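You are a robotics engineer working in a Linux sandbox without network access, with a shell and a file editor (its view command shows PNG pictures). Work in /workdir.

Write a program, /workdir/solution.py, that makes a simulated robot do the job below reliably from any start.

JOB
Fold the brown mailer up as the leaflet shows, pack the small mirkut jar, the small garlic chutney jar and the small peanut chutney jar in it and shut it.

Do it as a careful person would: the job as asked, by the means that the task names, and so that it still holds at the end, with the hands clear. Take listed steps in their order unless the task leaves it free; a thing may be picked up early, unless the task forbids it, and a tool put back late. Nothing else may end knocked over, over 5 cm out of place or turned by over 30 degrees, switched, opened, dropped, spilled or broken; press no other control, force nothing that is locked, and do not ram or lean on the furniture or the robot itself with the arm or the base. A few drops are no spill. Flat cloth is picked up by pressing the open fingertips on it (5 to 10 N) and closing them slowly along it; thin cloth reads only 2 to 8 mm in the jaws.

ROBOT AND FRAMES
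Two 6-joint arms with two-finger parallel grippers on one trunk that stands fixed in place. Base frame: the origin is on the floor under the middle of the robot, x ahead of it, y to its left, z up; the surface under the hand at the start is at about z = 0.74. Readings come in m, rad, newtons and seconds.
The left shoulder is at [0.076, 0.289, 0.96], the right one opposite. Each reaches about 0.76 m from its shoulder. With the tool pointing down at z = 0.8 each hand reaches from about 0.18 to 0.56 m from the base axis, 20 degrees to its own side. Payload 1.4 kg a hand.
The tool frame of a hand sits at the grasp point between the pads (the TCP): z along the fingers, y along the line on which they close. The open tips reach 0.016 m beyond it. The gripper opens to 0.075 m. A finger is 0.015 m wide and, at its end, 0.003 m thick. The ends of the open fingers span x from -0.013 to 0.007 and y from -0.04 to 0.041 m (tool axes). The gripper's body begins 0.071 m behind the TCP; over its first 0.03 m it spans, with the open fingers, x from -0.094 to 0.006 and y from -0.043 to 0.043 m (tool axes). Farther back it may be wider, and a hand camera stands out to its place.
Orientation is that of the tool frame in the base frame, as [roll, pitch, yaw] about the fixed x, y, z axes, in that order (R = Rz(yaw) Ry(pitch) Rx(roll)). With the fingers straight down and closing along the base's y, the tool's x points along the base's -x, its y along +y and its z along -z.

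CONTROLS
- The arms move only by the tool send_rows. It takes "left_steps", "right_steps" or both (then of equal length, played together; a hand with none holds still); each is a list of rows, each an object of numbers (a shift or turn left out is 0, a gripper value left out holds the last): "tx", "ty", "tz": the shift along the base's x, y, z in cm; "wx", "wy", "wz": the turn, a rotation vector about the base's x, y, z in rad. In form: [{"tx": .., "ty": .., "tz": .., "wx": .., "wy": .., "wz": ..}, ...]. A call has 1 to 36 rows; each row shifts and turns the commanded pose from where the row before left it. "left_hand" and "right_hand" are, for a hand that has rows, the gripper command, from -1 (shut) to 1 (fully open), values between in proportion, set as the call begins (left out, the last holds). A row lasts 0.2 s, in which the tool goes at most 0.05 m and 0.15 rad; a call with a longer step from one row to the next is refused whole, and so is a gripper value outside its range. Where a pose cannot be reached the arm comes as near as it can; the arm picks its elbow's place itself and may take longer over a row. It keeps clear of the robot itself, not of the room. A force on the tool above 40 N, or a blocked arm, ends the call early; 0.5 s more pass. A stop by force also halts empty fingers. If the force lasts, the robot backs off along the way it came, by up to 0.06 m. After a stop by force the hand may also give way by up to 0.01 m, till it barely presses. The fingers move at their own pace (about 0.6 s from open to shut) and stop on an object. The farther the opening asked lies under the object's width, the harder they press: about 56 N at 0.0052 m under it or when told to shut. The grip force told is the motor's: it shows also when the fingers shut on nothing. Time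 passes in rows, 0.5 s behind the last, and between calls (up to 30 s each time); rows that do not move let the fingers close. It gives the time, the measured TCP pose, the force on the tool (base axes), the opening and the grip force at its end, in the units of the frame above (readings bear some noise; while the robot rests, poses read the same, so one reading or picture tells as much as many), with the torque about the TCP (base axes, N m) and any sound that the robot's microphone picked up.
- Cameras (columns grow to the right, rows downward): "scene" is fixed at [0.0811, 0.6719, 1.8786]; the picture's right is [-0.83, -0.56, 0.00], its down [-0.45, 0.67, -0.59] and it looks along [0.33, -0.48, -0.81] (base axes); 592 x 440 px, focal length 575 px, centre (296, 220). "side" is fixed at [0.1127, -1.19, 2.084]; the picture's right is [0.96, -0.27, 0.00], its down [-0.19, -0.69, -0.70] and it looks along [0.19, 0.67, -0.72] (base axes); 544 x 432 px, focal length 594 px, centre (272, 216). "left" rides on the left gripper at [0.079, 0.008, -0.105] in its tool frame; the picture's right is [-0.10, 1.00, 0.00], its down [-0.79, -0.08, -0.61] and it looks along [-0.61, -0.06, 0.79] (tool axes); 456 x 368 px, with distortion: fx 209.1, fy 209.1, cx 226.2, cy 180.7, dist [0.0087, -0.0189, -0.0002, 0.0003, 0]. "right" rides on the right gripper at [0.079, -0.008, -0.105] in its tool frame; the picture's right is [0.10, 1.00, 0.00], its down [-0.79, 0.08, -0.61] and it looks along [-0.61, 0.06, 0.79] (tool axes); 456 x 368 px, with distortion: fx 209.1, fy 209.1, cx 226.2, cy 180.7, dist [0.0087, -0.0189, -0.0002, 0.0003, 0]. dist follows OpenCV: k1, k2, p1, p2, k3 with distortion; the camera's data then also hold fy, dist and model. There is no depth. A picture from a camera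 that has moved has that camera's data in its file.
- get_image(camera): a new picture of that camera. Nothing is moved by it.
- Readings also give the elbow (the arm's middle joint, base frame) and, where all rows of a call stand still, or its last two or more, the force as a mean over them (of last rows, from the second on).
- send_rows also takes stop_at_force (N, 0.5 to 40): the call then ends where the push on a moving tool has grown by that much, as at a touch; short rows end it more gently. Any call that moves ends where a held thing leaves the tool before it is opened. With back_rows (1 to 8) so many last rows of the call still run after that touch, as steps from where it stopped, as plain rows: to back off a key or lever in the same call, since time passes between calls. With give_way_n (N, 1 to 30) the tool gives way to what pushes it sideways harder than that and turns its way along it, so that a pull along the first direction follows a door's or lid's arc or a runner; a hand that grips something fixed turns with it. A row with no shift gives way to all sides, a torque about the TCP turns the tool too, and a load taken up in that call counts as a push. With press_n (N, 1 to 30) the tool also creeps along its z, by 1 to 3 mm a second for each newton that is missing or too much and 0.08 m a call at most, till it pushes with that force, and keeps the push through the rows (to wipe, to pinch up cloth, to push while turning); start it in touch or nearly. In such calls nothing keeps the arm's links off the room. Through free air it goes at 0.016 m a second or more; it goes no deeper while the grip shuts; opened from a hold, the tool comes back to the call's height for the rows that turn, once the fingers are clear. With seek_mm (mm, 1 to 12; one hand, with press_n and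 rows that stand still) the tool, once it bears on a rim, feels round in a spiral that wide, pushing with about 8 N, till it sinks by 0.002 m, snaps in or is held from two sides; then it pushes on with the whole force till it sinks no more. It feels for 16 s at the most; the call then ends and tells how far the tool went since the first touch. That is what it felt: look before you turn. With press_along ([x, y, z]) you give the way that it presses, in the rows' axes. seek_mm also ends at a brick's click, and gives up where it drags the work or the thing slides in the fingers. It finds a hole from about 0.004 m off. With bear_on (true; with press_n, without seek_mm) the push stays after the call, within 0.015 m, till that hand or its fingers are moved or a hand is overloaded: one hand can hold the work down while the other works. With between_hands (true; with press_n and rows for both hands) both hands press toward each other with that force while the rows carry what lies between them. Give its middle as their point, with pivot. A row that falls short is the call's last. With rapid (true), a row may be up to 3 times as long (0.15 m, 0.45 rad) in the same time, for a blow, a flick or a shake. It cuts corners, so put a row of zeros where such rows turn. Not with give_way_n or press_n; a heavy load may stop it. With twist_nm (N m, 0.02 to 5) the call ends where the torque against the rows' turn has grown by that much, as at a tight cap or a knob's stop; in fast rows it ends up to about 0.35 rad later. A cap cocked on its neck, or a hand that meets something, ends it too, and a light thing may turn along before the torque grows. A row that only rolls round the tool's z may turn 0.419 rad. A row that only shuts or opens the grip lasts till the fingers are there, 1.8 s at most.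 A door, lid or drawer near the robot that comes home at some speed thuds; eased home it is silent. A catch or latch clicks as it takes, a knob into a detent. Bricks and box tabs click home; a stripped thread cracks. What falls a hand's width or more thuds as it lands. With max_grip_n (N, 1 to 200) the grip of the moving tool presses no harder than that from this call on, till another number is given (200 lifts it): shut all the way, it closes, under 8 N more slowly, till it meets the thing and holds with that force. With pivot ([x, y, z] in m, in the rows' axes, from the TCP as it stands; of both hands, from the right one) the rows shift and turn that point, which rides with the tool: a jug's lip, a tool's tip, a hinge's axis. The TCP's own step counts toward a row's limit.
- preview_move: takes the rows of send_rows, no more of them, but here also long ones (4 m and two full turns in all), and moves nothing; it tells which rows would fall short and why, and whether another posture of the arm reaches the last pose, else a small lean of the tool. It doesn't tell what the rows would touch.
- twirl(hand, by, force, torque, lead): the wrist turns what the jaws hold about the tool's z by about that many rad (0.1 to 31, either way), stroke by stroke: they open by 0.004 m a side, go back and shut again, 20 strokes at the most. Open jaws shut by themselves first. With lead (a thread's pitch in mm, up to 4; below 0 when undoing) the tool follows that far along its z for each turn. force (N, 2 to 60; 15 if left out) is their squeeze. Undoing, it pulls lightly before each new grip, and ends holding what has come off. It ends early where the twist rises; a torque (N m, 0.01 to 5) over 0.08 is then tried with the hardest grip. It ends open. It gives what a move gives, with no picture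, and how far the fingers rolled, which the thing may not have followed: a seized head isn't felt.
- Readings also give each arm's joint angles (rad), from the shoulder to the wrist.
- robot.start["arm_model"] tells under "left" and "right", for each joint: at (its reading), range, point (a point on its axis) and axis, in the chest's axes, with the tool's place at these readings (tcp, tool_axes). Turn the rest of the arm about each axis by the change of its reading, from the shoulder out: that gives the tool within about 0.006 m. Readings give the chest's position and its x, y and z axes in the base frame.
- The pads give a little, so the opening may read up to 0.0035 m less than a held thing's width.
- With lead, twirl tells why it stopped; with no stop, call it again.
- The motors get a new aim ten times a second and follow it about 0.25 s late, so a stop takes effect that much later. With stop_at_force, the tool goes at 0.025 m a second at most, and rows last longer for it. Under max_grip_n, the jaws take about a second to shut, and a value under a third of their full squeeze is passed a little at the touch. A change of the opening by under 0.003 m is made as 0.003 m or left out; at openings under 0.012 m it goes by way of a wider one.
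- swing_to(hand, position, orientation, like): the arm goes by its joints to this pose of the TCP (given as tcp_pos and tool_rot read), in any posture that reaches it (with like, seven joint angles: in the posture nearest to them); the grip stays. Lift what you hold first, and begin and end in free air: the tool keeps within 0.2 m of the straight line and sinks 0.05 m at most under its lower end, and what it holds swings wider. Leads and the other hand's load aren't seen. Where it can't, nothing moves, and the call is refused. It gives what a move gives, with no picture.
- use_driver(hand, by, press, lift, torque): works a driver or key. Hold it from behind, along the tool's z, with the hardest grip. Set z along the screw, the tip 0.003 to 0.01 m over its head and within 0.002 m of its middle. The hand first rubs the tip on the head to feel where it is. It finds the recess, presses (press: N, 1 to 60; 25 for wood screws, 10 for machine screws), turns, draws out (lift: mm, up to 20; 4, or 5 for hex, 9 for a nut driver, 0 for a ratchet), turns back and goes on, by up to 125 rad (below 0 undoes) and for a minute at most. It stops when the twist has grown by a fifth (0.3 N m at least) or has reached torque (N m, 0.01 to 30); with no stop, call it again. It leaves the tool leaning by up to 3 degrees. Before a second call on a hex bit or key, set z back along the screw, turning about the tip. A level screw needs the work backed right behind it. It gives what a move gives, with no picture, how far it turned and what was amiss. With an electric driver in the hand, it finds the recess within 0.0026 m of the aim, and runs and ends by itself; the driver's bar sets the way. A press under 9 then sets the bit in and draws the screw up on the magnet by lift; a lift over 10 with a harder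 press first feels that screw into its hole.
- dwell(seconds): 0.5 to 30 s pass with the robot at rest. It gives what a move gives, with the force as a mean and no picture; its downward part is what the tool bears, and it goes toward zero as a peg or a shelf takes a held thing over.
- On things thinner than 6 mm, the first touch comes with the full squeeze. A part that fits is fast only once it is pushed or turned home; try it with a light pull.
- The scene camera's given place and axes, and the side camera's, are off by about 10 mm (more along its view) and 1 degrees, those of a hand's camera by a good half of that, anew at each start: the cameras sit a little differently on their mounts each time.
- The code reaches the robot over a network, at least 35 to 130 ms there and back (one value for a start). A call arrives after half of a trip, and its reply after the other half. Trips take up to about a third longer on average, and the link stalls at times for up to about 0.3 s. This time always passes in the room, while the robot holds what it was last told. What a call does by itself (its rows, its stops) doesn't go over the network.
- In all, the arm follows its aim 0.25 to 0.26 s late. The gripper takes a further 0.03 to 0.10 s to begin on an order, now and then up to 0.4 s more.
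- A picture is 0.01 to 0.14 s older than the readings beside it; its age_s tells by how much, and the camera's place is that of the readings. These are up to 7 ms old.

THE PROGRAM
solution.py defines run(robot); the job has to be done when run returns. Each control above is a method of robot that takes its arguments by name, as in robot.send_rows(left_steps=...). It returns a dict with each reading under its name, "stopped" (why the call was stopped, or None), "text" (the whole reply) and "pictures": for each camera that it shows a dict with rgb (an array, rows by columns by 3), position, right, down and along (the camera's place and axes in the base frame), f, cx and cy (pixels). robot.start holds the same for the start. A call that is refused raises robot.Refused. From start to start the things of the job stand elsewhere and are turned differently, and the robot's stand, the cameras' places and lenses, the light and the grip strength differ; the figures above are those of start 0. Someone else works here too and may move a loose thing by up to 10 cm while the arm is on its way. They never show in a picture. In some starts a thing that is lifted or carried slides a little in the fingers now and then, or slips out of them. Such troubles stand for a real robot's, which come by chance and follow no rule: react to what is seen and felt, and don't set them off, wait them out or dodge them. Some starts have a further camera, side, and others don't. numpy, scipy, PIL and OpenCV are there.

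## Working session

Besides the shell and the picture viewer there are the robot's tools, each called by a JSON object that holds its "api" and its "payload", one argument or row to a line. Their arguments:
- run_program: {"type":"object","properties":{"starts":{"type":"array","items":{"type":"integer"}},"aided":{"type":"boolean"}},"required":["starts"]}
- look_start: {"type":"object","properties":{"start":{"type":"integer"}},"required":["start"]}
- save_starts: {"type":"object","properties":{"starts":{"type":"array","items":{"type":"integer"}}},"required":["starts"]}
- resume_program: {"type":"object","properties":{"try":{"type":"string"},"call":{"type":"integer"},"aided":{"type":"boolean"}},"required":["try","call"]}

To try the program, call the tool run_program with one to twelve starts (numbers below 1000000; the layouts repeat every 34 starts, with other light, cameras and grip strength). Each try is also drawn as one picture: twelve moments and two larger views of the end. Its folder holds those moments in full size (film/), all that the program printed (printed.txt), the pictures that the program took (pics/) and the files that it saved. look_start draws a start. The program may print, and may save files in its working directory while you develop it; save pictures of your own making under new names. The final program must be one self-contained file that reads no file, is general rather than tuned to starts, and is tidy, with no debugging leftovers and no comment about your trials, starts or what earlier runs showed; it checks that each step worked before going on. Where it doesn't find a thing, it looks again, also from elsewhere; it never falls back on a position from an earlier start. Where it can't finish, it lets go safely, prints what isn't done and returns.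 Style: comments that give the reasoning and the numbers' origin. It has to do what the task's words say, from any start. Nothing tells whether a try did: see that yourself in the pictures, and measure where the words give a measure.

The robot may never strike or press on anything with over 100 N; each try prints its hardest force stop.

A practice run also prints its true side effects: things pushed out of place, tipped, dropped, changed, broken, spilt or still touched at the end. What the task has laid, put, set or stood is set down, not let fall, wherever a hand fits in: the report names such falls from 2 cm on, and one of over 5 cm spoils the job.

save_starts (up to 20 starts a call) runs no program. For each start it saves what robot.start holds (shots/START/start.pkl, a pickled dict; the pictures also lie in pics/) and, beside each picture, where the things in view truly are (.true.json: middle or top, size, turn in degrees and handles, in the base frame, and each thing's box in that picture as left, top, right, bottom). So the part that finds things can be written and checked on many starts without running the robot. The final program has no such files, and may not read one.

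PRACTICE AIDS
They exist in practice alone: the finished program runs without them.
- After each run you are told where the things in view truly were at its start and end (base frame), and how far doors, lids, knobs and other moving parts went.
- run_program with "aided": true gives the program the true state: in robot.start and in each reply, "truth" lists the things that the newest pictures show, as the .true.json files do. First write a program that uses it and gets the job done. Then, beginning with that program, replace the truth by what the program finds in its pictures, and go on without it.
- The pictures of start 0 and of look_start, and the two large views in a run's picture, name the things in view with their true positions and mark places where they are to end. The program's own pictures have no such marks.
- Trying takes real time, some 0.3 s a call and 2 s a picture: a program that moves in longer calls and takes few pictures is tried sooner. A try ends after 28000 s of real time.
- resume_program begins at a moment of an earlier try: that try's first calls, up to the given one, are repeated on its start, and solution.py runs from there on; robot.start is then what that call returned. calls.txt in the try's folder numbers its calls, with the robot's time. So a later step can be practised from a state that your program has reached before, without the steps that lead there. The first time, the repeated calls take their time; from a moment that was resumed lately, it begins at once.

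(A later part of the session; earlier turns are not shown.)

```bash
cd /workdir; cat tools/dbg.py; cat tools/mk.sh
```

```text
# ---------------------------------------------------------------- DEV ONLY
import pickle, os, time
np.set_printoptions(precision=1,suppress=True,linewidth=200)
SH={'front wall':'F','back wall':'B','right front ear':'rfe','left front ear':'lfe','right back ear':'rbe','left back ear':'lbe','right outer wall':'rO','right wall top':'rT','right inner wall':'rI','left outer wall':'lO','left wall top':'lT','left inner wall':'lI','lid':'L','right lid wing':'rW','left lid wing':'lW','tuck flap':'T'}
LONG={'F':'front','B':'back','rfe':'right front ear','lfe':'left front ear','rbe':'right back ear','lbe':'left back ear','rO':'right outer','rT':'right rim','rI':'right inner','lO':'left outer','lT':'left rim','lI':'left inner','L':'lid','rW':'right wing','lW':'left wing','T':'tuck'}
class G: n=0; gauge=np.eye(4); ang={}; seen={}
_take=Rig.take
def take(self,reply):
    _take(self,reply)
    for t in reply.get('truth',[]): G.seen[t['name']]=t
    extra={k:v for k,v in reply.items() if not any(k.endswith(e) for e in ('stopped','so far','text','_pos','_rot','force','moment','_gap','angles','elbow','z of','position','axes','truth','pictures','arm_model')) and k!='t'}
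    if extra: print('   extra',extra)
    if reply.get('stopped'): print('   STOP',reply['stopped'])
Rig.take=take
def truth(rig): return {t['name']:t for t in rig.reply.get('truth',[])}
def true_box(rig):
    m=truth(rig).get('brown mailer') or G.seen['brown mailer']; return G.gauge@on_table(*m['centre'][:2],m['yaw']+90)
def true_angles(rig): return {LONG[v]:G.seen['brown mailer '+k]['now'] for k,v in SH.items() if 'brown mailer '+k in G.seen}
def say(rig,tag='',*arms,box=None):
    T=truth(rig); o=f"[{rig.reply['t']:.0f}] {tag}: "
    if 'brown mailer' in T: m=T['brown mailer']; o+=f"({m['centre'][0]*1e3:.0f},{m['centre'][1]*1e3:.0f},{m['centre'][2]*1e3-741:.0f}) y{m['yaw']+90:.0f} t{m['tilt']} "
    o+=' '.join(f"{v}{'=' if "brown mailer "+k in G.seen and abs(G.seen["brown mailer "+k]["now"])>1.5 and (abs(G.seen["brown mailer "+k]["now"]-90)>2.5 or v in "LTlWrW"))
    for a in arms:
        b=true_box(rig) if box is None else box; e=offset(a.aim,a.tool); Rb=b[:3,:3]
        o+=f"\n    {a.side[0]} tip{apply(inverse(b)@a.tool,[0,0,TIP])*1e3} lag{e[:3]@Rb*1e3}{np.degrees(e[3:]@Rb)} F{a.force@Rb} g{a.gap*1e3:.1f}"
    print(o)
def snap(rig,tag,cams=('scene','side','left','right'),box=None):
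    out={};Ts={}
    for c in cams:
        if c not in rig.fixed and c not in rig.arms: continue
        r=rig.robot.get_image(camera=c); out[c]=r['pictures'][c]; Ts[c]=rig.fixed[c] if c in rig.fixed else rig.arms[c].tool@rig.arms[c].mount
        if 'truth' in r:
            rig.reply['truth']=r['truth']
            for t in r['truth']: G.seen[t['name']]=t
    d=dict(pics=out,Ts=Ts,last={k:v for k,v in rig.reply.items() if k!='pictures'},tools={s:(a.tool,a.gap) for s,a in rig.arms.items()},gauge=G.gauge,ang=true_angles(rig))
    if box is not None: d['centre']=box[:3,3]+[0,0,.04]; d['box']=box
    elif G.seen: d['box']=true_box(rig)
    pickle.dump(d,open(f'snap_{G.n:02d}_{tag.replace(" ","_")}.pkl','wb')); G.n+=1
def startno(): return os.getcwd().split('start')[-1].split('_')[0]
def setup(robot):
    "calibrated rig, cached per start"
    robot=Counted(robot); rig=Rig(robot); rig.take(robot.start); f=f'/workdir/cache/cal{startno()}.pkl'
    if os.path.exists(f):
        box,rig.fixed,c=pickle.load(open(f,'rb'))
        for s,a in rig.arms.items(): a.errors,a.mount,a.sightings=c[s]
    else:
        box=calibrate(rig); data=(box,rig.fixed,{s:(a.errors,a.mount,a.sightings) for s,a in rig.arms.items()})
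        pickle.dump(data,open('cal.pkl','wb'))
        try: pickle.dump(data,open(f,'wb'))
        except OSError as e: print(e)
        for a in rig.arms.values(): print(a.side,len(a.sightings),np.degrees(a.errors[:6]),a.errors[6:9]*1e3,np.degrees(a.errors[9:]))
    if 'truth' in robot.start:
        m=[t for t in robot.start['truth'] if t['name']=='brown mailer'][0]; G.gauge=box@inverse(on_table(*m['centre'][:2],m['yaw']+90))
    return rig,box

_cf=Arm.command_for
def command_for(self,T,q):
    o=_cf(self,T,q); G.miss=max(getattr(G,'miss',0),o[2]); return o
Arm.command_for=command_for
_mv=Rig.move
def move(self,*a,**k):
    G.miss=0; o=_mv(self,*a,**k)
    if G.miss>0.002: print(f'   MISS {G.miss*1e3:.0f} mm')
    return o
Rig.move=move


# ---- collision cloud of a hand (tool frame) and arm
from scipy.spatial import cKDTree, ConvexHull
def _hull(P,step=.006):
    P=np.array(P,float)/1e3; out=[]
    for s in ConvexHull(P).simplices:
        a,b,c=P[s]; n=int(max(np.linalg.norm(b-a),np.linalg.norm(c-a),np.linalg.norm(c-b))/step)+1
        out+=[a+(b-a)*i/n+(c-a)*j/n for i in range(n+1) for j in range(n+1-i)]
    return np.unique(np.round(np.array(out)/.002),axis=0)*.002
_F=_hull([(x,y,z) for x0,x1,t,z in((-6,7,2.7,16),(-25,7,7.4,-11),(-41,7,17,-34),(-55,7,21,-46),(-94,7,23,-64)) for x in(x0,x1) for y in(0,t)])
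_c=[(np.cos(a),np.sin(a)) for a in np.arange(0,6.28,.524)]
_B=np.vstack([_hull([(x,y,z) for x in(-94,6) for y in(-45,45) for z in(-68,-101)]),_hull([(-44+34*c,34*s,z) for c,s in _c for z in(-101,-200)]),
   _hull([(x,y,z) for x in(72,98) for y in(-20,20) for z in(-97,-124)]),_hull([(x,y,z) for x in(0,80) for y in(-6,6) for z in(-110,-124)])])
def cloud(arm,T,gap,q=None):
    P=apply(T,np.vstack([_B,_F+[0,gap/2,0],(_F+[0,gap/2,0])*[1,-1,1]]))
    if q is not None:
        _,pv,ax=arm.chain(q); j4=apply(T,mm(-44,0,-166)); ex=[]
        for a,b,r in((pv[2],pv[3],.035),(pv[3],j4,.042)):
            u=unit(np.cross(b-a,[.3,.5,.8])); v=np.cross(unit(b-a),u)
            ex+=[a+(b-a)*t+r*(c*u+s*v) for t in np.linspace(-.1,1.1,16) for c,s in _c]
        out=-np.cross(ax[3],unit(j4-pv[3])); v=np.cross(out,ax[3])
        ex+=[j4+out*t+r*(c*ax[3]+s*v) for t,r in((.03,.038),(.045,.038),(.06,.038),(.075,.038),(.088,.038),(.1,.034),(.103,.018)) for c,s in _c]
        P=np.vstack([P,ex])
    return P
def deck(P): return np.maximum(P[:,0]-.15,P[:,2]-.845).min()
def clear(A,B): return cKDTree(A).query(B,distance_upper_bound=.2)[0].min()
_play=Rig.play
def play(self,plans,gaps,options):
    t0=time.process_time(); n=len(next(iter(plans.values()))); worst=(1,0); low=dk=1
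    if getattr(G,'check',True):
      for i in sorted(set(list(range(n-1,0,-4)))):
        C=[]
        for a in (self.left,self.right):
            c,q=plans[a][i] if a in plans else (a.command,a.command_q); C.append(cloud(a,c,gaps.get(a,a.gap),q))
            T=a.true(c,q); T[2,3]+=max(0,TABLE-apply(T,[0,0,TIP])[2]); low=min(low,apply(T,_B)[:,2].min()-TABLE)
        dk=min(dk,deck(C[0]),deck(C[1]))
        worst=min(worst,(clear(C[0][::3],C[1][::3]),i))
      if worst[0]<.008: print(f'   CLOSE hands {worst[0]*1e3:.0f} mm at row {worst[1]}/{n}')
      if dk<.01: print(f'   DECK {dk*1e3:.0f} mm')
      if low<.012: print(f'   LOW body {low*1e3:.0f} mm')
    o=_play(self,plans,gaps,options)
    G.log=getattr(G,'log',[])+[(a.side,a.command_q,a.q,a.force,np.array(self.reply[a.side+'_moment'])) for a in plans]; pickle.dump(G.log,open('log.pkl','wb'))
    return o
Rig.play=play

# ---- checkpoints: mark(job,'name') saves; resume('RUN','name') restores when run through resume_program
class Counted:
    def __init__(s,r,n=0): s._r=r; G.calls=n; s.start=r.start; s.Refused=r.Refused
    def __getattr__(s,k):
        f=getattr(s._r,k)
        def g(*a,**kw): G.calls+=1; return f(*a,**kw)
        return g
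def mark(rig,name,*state):
    d={k:v for k,v in vars(rig).items() if k not in('robot','arms','left','right')}
    pickle.dump((d,{s:vars(a) for s,a in rig.arms.items()},state,G.calls,G.gauge,G.seen),open(f'mark_{name}.pkl','wb')); print(f'== {name} call {G.calls}')
def restore(robot,run,name):
    import glob
    d,arms,state,n,G.gauge,G.seen=pickle.load(open(glob.glob(f'/workdir/runs/{run}_*/mark_{name}.pkl')[0],'rb'))
    rig=Rig.__new__(Rig); vars(rig).update(d); rig.arms={s:Arm.__new__(Arm) for s in arms}
    for s in arms: vars(rig.arms[s]).update(arms[s])
    rig.left,rig.right=rig.arms.values(); rig.robot=Counted(robot,n)
    if 'truth' in robot.start: rig.reply['truth']=robot.start['truth']
    return (rig,*state)
up=lambda T,z: pose(p=z*Z/1e3)@T
cs=lambda a:(np.cos(np.radians(a)),np.sin(np.radians(a)))

def _locate(self):
    self.box=true_box(self.rig); self.angles=true_angles(self.rig)
Job.locate=_locate
Job.note=lambda self,tag,*arms: say(self.rig,tag,*arms,box=self.box)
def jmark(job,name): mark(job.rig,name,{k:v for k,v in vars(job).items() if k!='rig'})
def jrestore(robot,run,name):
    rig,d=restore(robot,run,name); job=Job.__new__(Job); vars(job).update(d); job.rig=rig; return job
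#!/bin/bash
cd /workdir; cat src/*.py tools/dbg.py - > solution.py; python3 -m py_compile solution.py
```

```bash
cd /workdir; wc -l src/*.py; cat src/a_base.py src/b_mailer.py src/d_arm.py
```

```text
   93 src/a_base.py
   77 src/b_mailer.py
  175 src/c_view.py
  251 src/d_arm.py
   71 src/e_setup.py
  232 src/f_fold.py
  899 total
"""Fold a flat roll-end mailer, pack three jars in it and shut it.

Lengths are in metres unless a name or comment says mm; angles that describe the
mailer or the lean of a hand are in degrees. Poses are 4 x 4 matrices.
"""
import re

import cv2
import numpy as np
from scipy.optimize import least_squares
from scipy.spatial.transform import Rotation

X, Y, Z = np.eye(3)
TABLE = 0.74      # height of the work surface
ROW = 0.2         # seconds that a row of send_rows lasts
MAX_GAP = 0.075   # the gripper's full opening
TIP = 0.016       # the fingertips reach this far beyond the TCP


class Unfinished(Exception):
    """A step could not be done; the text says which."""


# ---------------------------------------------------------------- geometry

def unit(v):
    v = np.asarray(v, float)
    return v / np.linalg.norm(v, axis=-1, keepdims=True)


def exp(w):
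    """Rotation matrix of a rotation vector."""
    return cv2.Rodrigues(np.asarray(w, float))[0]


def log(R):
    """Rotation vector of a rotation matrix."""
    return Rotation.from_matrix(R[:3, :3]).as_rotvec()


def turn(axis, degrees):
    return exp(np.asarray(axis, float) * np.radians(degrees))


def pose(R=np.eye(3), p=(0, 0, 0)):
    T = np.eye(4)
    T[:3, :3], T[:3, 3] = R, p
    return T


def inverse(T):
    return pose(T[:3, :3].T, -T[:3, :3].T @ T[:3, 3])


def apply(T, points):
    return np.asarray(points, float) @ T[:3, :3].T + T[:3, 3]


def about(point, R):
    """The motion that turns by R about a point."""
    return pose(R, point - R @ point)


def nudged(T, x):
    """T shifted by x[:3] and turned in place by x[3:]."""
    return pose(exp(x[3:6]) @ T[:3, :3], T[:3, 3] + x[:3])


def offset(A, B):
    """The six numbers by which B has to be nudged to become A."""
    return np.r_[A[:3, 3] - B[:3, 3], log(A[:3, :3] @ B[:3, :3].T)]


def on_table(x, y, yaw):
    return pose(turn(Z, yaw), (x, y, TABLE))


def yaw_of(T):
    return np.degrees(np.arctan2(T[1, 0], T[0, 0]))


def mm(*v):
    return np.array(v, float) / 1000


def ramp(v, low, high):
    return np.clip((v - low) / (high - low), 0, 1)


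def jacobian(f, x, r):
    return np.column_stack([(f(x + 1e-5 * e) - r) / 1e-5 for e in np.eye(len(x))])


# ---------------------------------------------------------------- the mailer
# The mailer's frame has its origin under the middle of the bottom panel, x toward the
# lid, y to the left. All figures are the die-cut's dimensions in mm, as it lies flat.

CARD = 0.003  # thickness


class Panel:
    def __init__(self, parent, crease, outward, outline):
        self.parent = parent
        self.crease = mm(*crease, 1.5)       # creases run in the card's middle plane
        self.outward = np.asarray(outward, float)
        self.axis = np.cross(outward, Z)     # a positive angle folds the panel up
        self.outline = np.array([mm(x, y, 1.5) for x, y in outline])


def cut_panels():
    def whole(half):
        return half + [(x, -y) for x, y in half[::-1]]

    panels = {
        'bottom': Panel(None, (0, 0), X, whole([(-56.5, 98.2), (56.5, 98.2)])),
        'front': Panel('bottom', (-56.5, 0), -X,
                       whole([(-113, 4), (-116, 8), (-123.5, 11.5), (-123.5, 95), (-56.5, 95)])),
        'back': Panel('bottom', (56.5, 0), X, whole([(56.5, 95), (123.5, 95)])),
        'lid': Panel('back', (123.5, 0), X, whole([(123.5, 87.7), (234, 87.7)])),
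        'tuck': Panel('lid', (234, 0), X, whole([(234, 83), (276, 83), (285, 80), (292.5, 73.5), (296, 63)])),
    }
    ear = [(60.5, 95), (60.5, 144), (64, 147.5), (106, 147.5), (119.8, 123), (121.7, 95)]
    wing = [(127, 87.7), (131, 104), (140, 119), (155, 133), (174, 145.5), (208, 145.5), (228, 87.7)]
    for side, s in (('left', 1), ('right', -1)):
        for name, parent, crease, outline in (
                ('front ear', 'front', 95, [(-x, y) for x, y in ear]),
                ('back ear', 'back', 95, ear),
                ('outer', 'bottom', 98.2, [(-58, 98.2), (-58, 165.5), (58, 165.5), (58, 98.2)]),
                ('rim', side + ' outer', 165.3, [(-54, 165.3), (-54, 172), (54, 172), (54, 165.3)]),
                ('inner', side + ' rim', 172, [(-54, 172), (-51, 237), (51, 237), (54, 172)]),
                ('wing', 'lid', 87.7, wing)):
            panels[f'{side} {name}'] = Panel(parent, (0, s * crease), s * Y, [(x, s * y) for x, y in outline])
    return panels


PANELS = cut_panels()


def fold(angles):
    """For each panel, the motion from its flat place to its folded one."""
    frames = {'bottom': np.eye(4)}
    for name, panel in PANELS.items():
        if panel.parent:
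            frames[name] = frames[panel.parent] @ about(panel.crease, turn(panel.axis, angles.get(name, 0)))
    return frames


def cut_edges(step=5):
    """Points along the flat blank's outer edge, their outward normals and their panels."""
    polygons = {name: (p.outline[:, :2] * 1000).astype('f') for name, p in PANELS.items()}
    points, normals, owners = [], [], []
    for name, polygon in polygons.items():
        sense = np.sign(cv2.contourArea(polygon, True))
        for a, b in zip(polygon, np.roll(polygon, -1, 0)):
            normal = sense * unit([b[1] - a[1], a[0] - b[0]])
            n = max(1, int(np.linalg.norm(b - a) / step))
            for t in (np.arange(n) + 0.5) / n:
                p = a + t * (b - a)
                # Slits narrower than 6 mm show no clean table colour.
                if all(cv2.pointPolygonTest(other, tuple(map(float, p + normal * d)), False) < 0
                       for other in polygons.values() for d in (1, 6)):
                    points.append(mm(*p, 1.5))
                    normals.append([*normal, 0])
                    owners.append(name)
    return np.array(points), np.array(normals), np.array(owners)


EDGE_POINTS, EDGE_NORMALS, EDGE_OWNERS = cut_edges()


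# ---------------------------------------------------------------- arms

class Arm:
    """One arm's kinematics, with the errors of its readings.

    The readings come from the motors. The true tool pose follows from them by an offset
    in each joint and a small shift of the arm's foot; both are fitted to pictures.
    """
    JOINTS = [0, 1, 3, 4, 5, 6]  # the third of the seven readings is a fixed link
    STIFFNESS = np.array([75, 75, 80, 10, 10.5, 5])  # N m per radian that a joint trails its command

    def __init__(self, side, start):
        model, chest = start['arm_model'][side], np.array(start['chest position'])
        self.side = side
        self.rest = np.array(model['at'])[self.JOINTS]
        self.limits = np.array(model['range'])[self.JOINTS]
        self.pivots = np.array(model['point'])[self.JOINTS] + chest
        self.axes = unit(np.array(model['axis'])[self.JOINTS])
        self.rest_tool = pose(Rotation.from_matrix(np.array(model['tool_axes']).T).as_matrix(),
                              model['tcp'] + chest)
        self.errors = np.zeros(12)
        self.sightings = []
        self.read(start)
        self.mount = inverse(self.reading) @ given_pose(start['pictures'][side])
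        self.resync()

    def read(self, reply):
        def get(name):
            return np.array(reply[f'{self.side}_{name}'])
        self.reading = pose(Rotation.from_euler('xyz', get('tool_rot')).as_matrix(), get('tcp_pos'))
        self.q = get('joint angles')[self.JOINTS]
        self.gap = float(get('finger_gap'))
        self.force = get('ft_force')

    def resync(self):
        """Take the arm's place as its command, as the robot does after a stop."""
        self.command, self.command_q = self.reading, self.q

    def chain(self, q):
        """Tool pose, and each joint's pivot and axis, at these joint angles."""
        T, pivots, axes = np.eye(4), [], []
        for pivot, axis, angle in zip(self.pivots, self.axes, q - self.rest):
            pivots.append(T[:3, :3] @ pivot + T[:3, 3])
            axes.append(T[:3, :3] @ axis)
            T = T @ about(pivot, exp(axis * angle))
        return T @ self.rest_tool, np.array(pivots), np.array(axes)

    def solve(self, T, q):
        """Joint angles near q for the tool pose T, and by how much they miss it (m)."""
        for _ in range(40):
            now, pivots, axes = self.chain(q)
            miss = offset(T, now) * [1, 1, 1, 0.2, 0.2, 0.2]  # a radian counts as 0.2 m
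            if np.linalg.norm(miss) < 2e-5:
                break
            J = np.vstack([np.cross(axes, now[:3, 3] - pivots).T, 0.2 * axes.T])
            step = J.T @ np.linalg.solve(J @ J.T + 2e-5 * np.eye(6), miss)
            q = np.clip(q + step * min(1, 0.4 / np.abs(step).max()), *self.limits.T)
        return q, np.linalg.norm(miss)

    def foot(self, errors):
        return pose(p=errors[6:9]) @ about(self.pivots[0], exp(errors[9:]))

    def true(self, reading, q, errors=None):
        errors = self.errors if errors is None else errors
        return self.foot(errors) @ self.chain(q + errors[:6])[0] @ inverse(self.chain(q)[0]) @ reading

    @property
    def tool(self):
        """Where the tool truly is."""
        return self.true(self.reading, self.q)

    @property
    def aim(self):
        """Where the tool would be if it did not trail its command."""
        return self.true(self.command, self.command_q)

    def command_for(self, T, q):
        """The command that truly gives T, its joint angles, and the miss if out of reach."""
        flexed = inverse(self.foot(self.errors)) @ T
        limits = self.limits
        self.limits = limits + self.errors[:6, None] + [0.02, -0.02]
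        q, miss = self.solve(flexed, q + self.errors[:6])
        self.limits = limits
        q = q - self.errors[:6]
        return self.chain(q)[0], q, miss

    def posture(self, T):
        """Joint angles for T with the elbow up, from no matter where, and the miss."""
        reach = T[:3, 3] - 0.2 * T[:3, 2] - self.pivots[0]
        tries = []
        for roll in (0, 1.5, -1.5):
            q = np.array([-np.arctan2(reach[1], reach[0]) * -self.axes[0, 2], 0.8, 1.5, 0.5, np.pi / 2, roll])
            tries.append(self.command_for(T, q)[1:])
            if tries[-1][1] < 1e-4:
                break
        return min(tries, key=lambda t: t[1])

    def pushing(self, T, force, at=(0, 0, TIP)):
        """The pose to aim for so that the tool, held up at T, pushes with this force at its point `at`."""
        q, _ = self.posture(T)
        _, pivots, axes = self.chain(q + self.errors[:6])
        torques = np.cross(axes, apply(T, at) - pivots) @ np.asarray(force, float)
        ahead = q + torques / self.STIFFNESS
        return self.true(self.chain(ahead)[0], ahead) @ inverse(self.true(self.chain(q)[0], q)) @ T

    def calibrate(self):
        """Fit the errors to the camera poses sighted so far."""
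        # Expected sizes: 2 degrees a joint; 20 mm and 1 degree at the foot.
        expected = np.r_[[0.035] * 6, [0.02] * 3, 0.015, 0.015, 0.03]

        def misses(errors):
            return np.concatenate([weight @ offset(seen, self.true(reading, q, errors) @ self.mount)
                                   for reading, q, seen, weight in self.sightings] + [errors / expected])
        self.errors = least_squares(misses, self.errors, loss='soft_l1', f_scale=2, x_scale=1e-2, xtol=1e-4).x


def hand(point, heading=0, lean=0, spin=0, at=(0, 0, TIP), side=0):
    """A tool pose that has the tool point `at` on `point`.

    The fingers point down, swung by `side` to the left of `heading` and by `lean` toward it. With spin 0 the camera
    trails and the fingers close across the heading; spin turns the tool about its own
    axis, anticlockwise as seen from above.
    """
    R = turn(Z, heading) @ turn(Y, -lean) @ turn(X, side) @ turn(Z, spin) @ np.diag([-1.0, 1.0, -1.0])
    return pose(R, np.asarray(point, float) - R @ np.asarray(at, float))


def blend(A, B, t):
    return nudged(A, t * offset(B, A))


class Rig:
    """The robot, moved and seen in true coordinates."""
    carrying = False

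    def __init__(self, robot):
        self.robot = robot
        self.arms = {side: Arm(side, robot.start) for side in ('left', 'right')}
        self.left, self.right = self.arms.values()
        self.fixed = {name: given_pose(picture) for name, picture in robot.start['pictures'].items()
                      if name not in self.arms}
        self.reply = robot.start

    def look(self, camera):
        picture = self.robot.get_image(camera=camera)['pictures'][camera]
        if camera in self.fixed:
            return View(picture, self.fixed[camera])
        arm = self.arms[camera]
        return View(picture, arm.tool @ arm.mount)

    def take(self, reply):
        self.reply = reply
        for arm in self.arms.values():
            arm.read(reply)

    def move(self, paths, speed=0.15, hold=0, gaps=None, **options):
        """Lead each arm of `paths` through its poses, in step; False if it was stopped."""
        paths = {arm: [path] if isinstance(path, np.ndarray) else list(path) for arm, path in paths.items()}
        tracks = {arm: [arm.aim] for arm in paths}
        for k in range(max(map(len, paths.values()))):
            legs = {arm: (tracks[arm][-1], path[k] if k < len(path) else tracks[arm][-1])
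                    for arm, path in paths.items()}
            spans = np.array([offset(b, a) for a, b in legs.values()])
            # A row may turn 0.15 rad; slow moves also turn more slowly.
            n = max(np.linalg.norm(spans[:, :3], axis=1).max() / (speed * ROW),
                    np.linalg.norm(spans[:, 3:], axis=1).max() / min(0.135, 0.05 + speed))
            n = max(1, int(np.ceil(n - 0.01)))
            for arm, (a, b) in legs.items():
                tracks[arm] += [blend(a, b, (i + 1) / n) for i in range(n)]
        plans = {arm: [(arm.command, arm.command_q)] for arm in paths}
        for poses in zip(*[track[1:] for track in tracks.values()]):
            _, goals, misses = zip(*[arm.command_for(T, plans[arm][-1][1]) for arm, T in zip(paths, poses)])
            if max(misses) > 0.02:
                raise Unfinished('a place is out of reach')
            # Near the edge of its reach an arm swings more than the path asks: add rows there.
            spans = np.array([offset(arm.chain(q)[0], plans[arm][-1][0]) for arm, q in zip(paths, goals)])
            n = int(np.ceil(max(np.linalg.norm(spans[:, :3], axis=1).max() / 0.049,
                                np.linalg.norm(spans[:, 3:], axis=1).max() / 0.148, 1)))
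            for arm, q in zip(paths, goals):
                begin, end = plans[arm][-1][0], arm.chain(q)[0]
                plans[arm] += [(blend(begin, end, (i + 1) / n), q) for i in range(n)]
        for plan in plans.values():
            plan += plan[-1:] * hold
        return self.play(plans, gaps or {}, options)

    def swing(self, goals, speed=0.25, hold=0, gaps=None):
        """Take each arm to its pose by turning its joints evenly; for free air only."""
        paths = {}
        for arm, T in goals.items():
            q, miss = arm.posture(T)
            if miss > 0.02:
                raise Unfinished('a place is out of reach')
            paths[arm] = (arm.command_q, q)
        n = 0
        while True:  # as many rows as it takes to keep each within the limits of a row
            n += 1
            plans = {arm: [(arm.chain(q)[0], q) for q in np.linspace(*ends, n + 1)] for arm, ends in paths.items()}
            for arm, plan in plans.items():
                plan[0] = (arm.command, arm.command_q)
            spans = np.array([offset(b[0], a[0]) for plan in plans.values() for a, b in zip(plan, plan[1:])])
            excess = max(np.linalg.norm(spans[:, :3], axis=1).max() / min(0.049, speed * ROW),
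                         np.linalg.norm(spans[:, 3:], axis=1).max() / 0.148)
            if excess <= 1:
                break
            n = max(n, int(n * excess) - 1) if n < 3 else n
        for plan in plans.values():
            plan += plan[-1:] * hold
        return self.play(plans, gaps or {}, {})

    def play(self, plans, gaps, options):
        """Send the rows between the planned commands, 36 a call; False if they were cut short."""
        while len(next(iter(plans.values()))) > 1:
            call = dict(options)
            for arm, plan in plans.items():
                steps = [offset(b[0], a[0]) * [100, 100, 100, 1, 1, 1] for a, b in zip(plan[:36], plan[1:])]
                call[arm.side + '_steps'] = [dict(zip(('tx', 'ty', 'tz', 'wx', 'wy', 'wz'), np.round(s, 6).tolist()))
                                             for s in steps]
                if arm in gaps:
                    call[arm.side + '_hand'] = float(np.clip(2 * gaps[arm] / MAX_GAP - 1, -1, 1))
            self.take(self.robot.send_rows(**call))
            stopped, done = self.reply['stopped'] or '', len(steps)
            slipped = 'left the tool' in stopped
            if slipped and not self.carrying:
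                # Card that turns between the fingers counts as lost, which also takes the push off
                # the other hand. Lead both back to the plan.
                done = min(done, int(re.search(r'row (\d+)', stopped).group(1)))
                for arm in self.arms.values():
                    rest = plans.get(arm, [(arm.command, arm.command_q)] * len(next(iter(plans.values()))))[done:]
                    arm.resync()
                    call[arm] = [(blend(arm.command, rest[0][0], t), rest[0][1]) for t in np.arange(5) / 5] + rest
                plans = {arm: call[arm] for arm in self.arms.values()}
            elif stopped or any('out of reach' in key for key in self.reply):
                for arm in self.arms.values():
                    arm.resync()
                if 'stop_at_force' in options or self.carrying:
                    return False
                raise Unfinished('a hand was stopped: ' + (stopped or 'out of reach'))
            else:
                plans = {arm: plan[done:] for arm, plan in plans.items()}
                for arm, plan in plans.items():
                    arm.command, arm.command_q = plan[0]
        return True

    def grip(self, gaps, hold=3, **options):
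        """Set the openings of these arms and wait for the fingers."""
        return self.move({arm: [] for arm in gaps}, hold=hold, gaps=gaps, **options)

    def dwell(self, seconds):
        self.take(self.robot.dwell(seconds=seconds))
```

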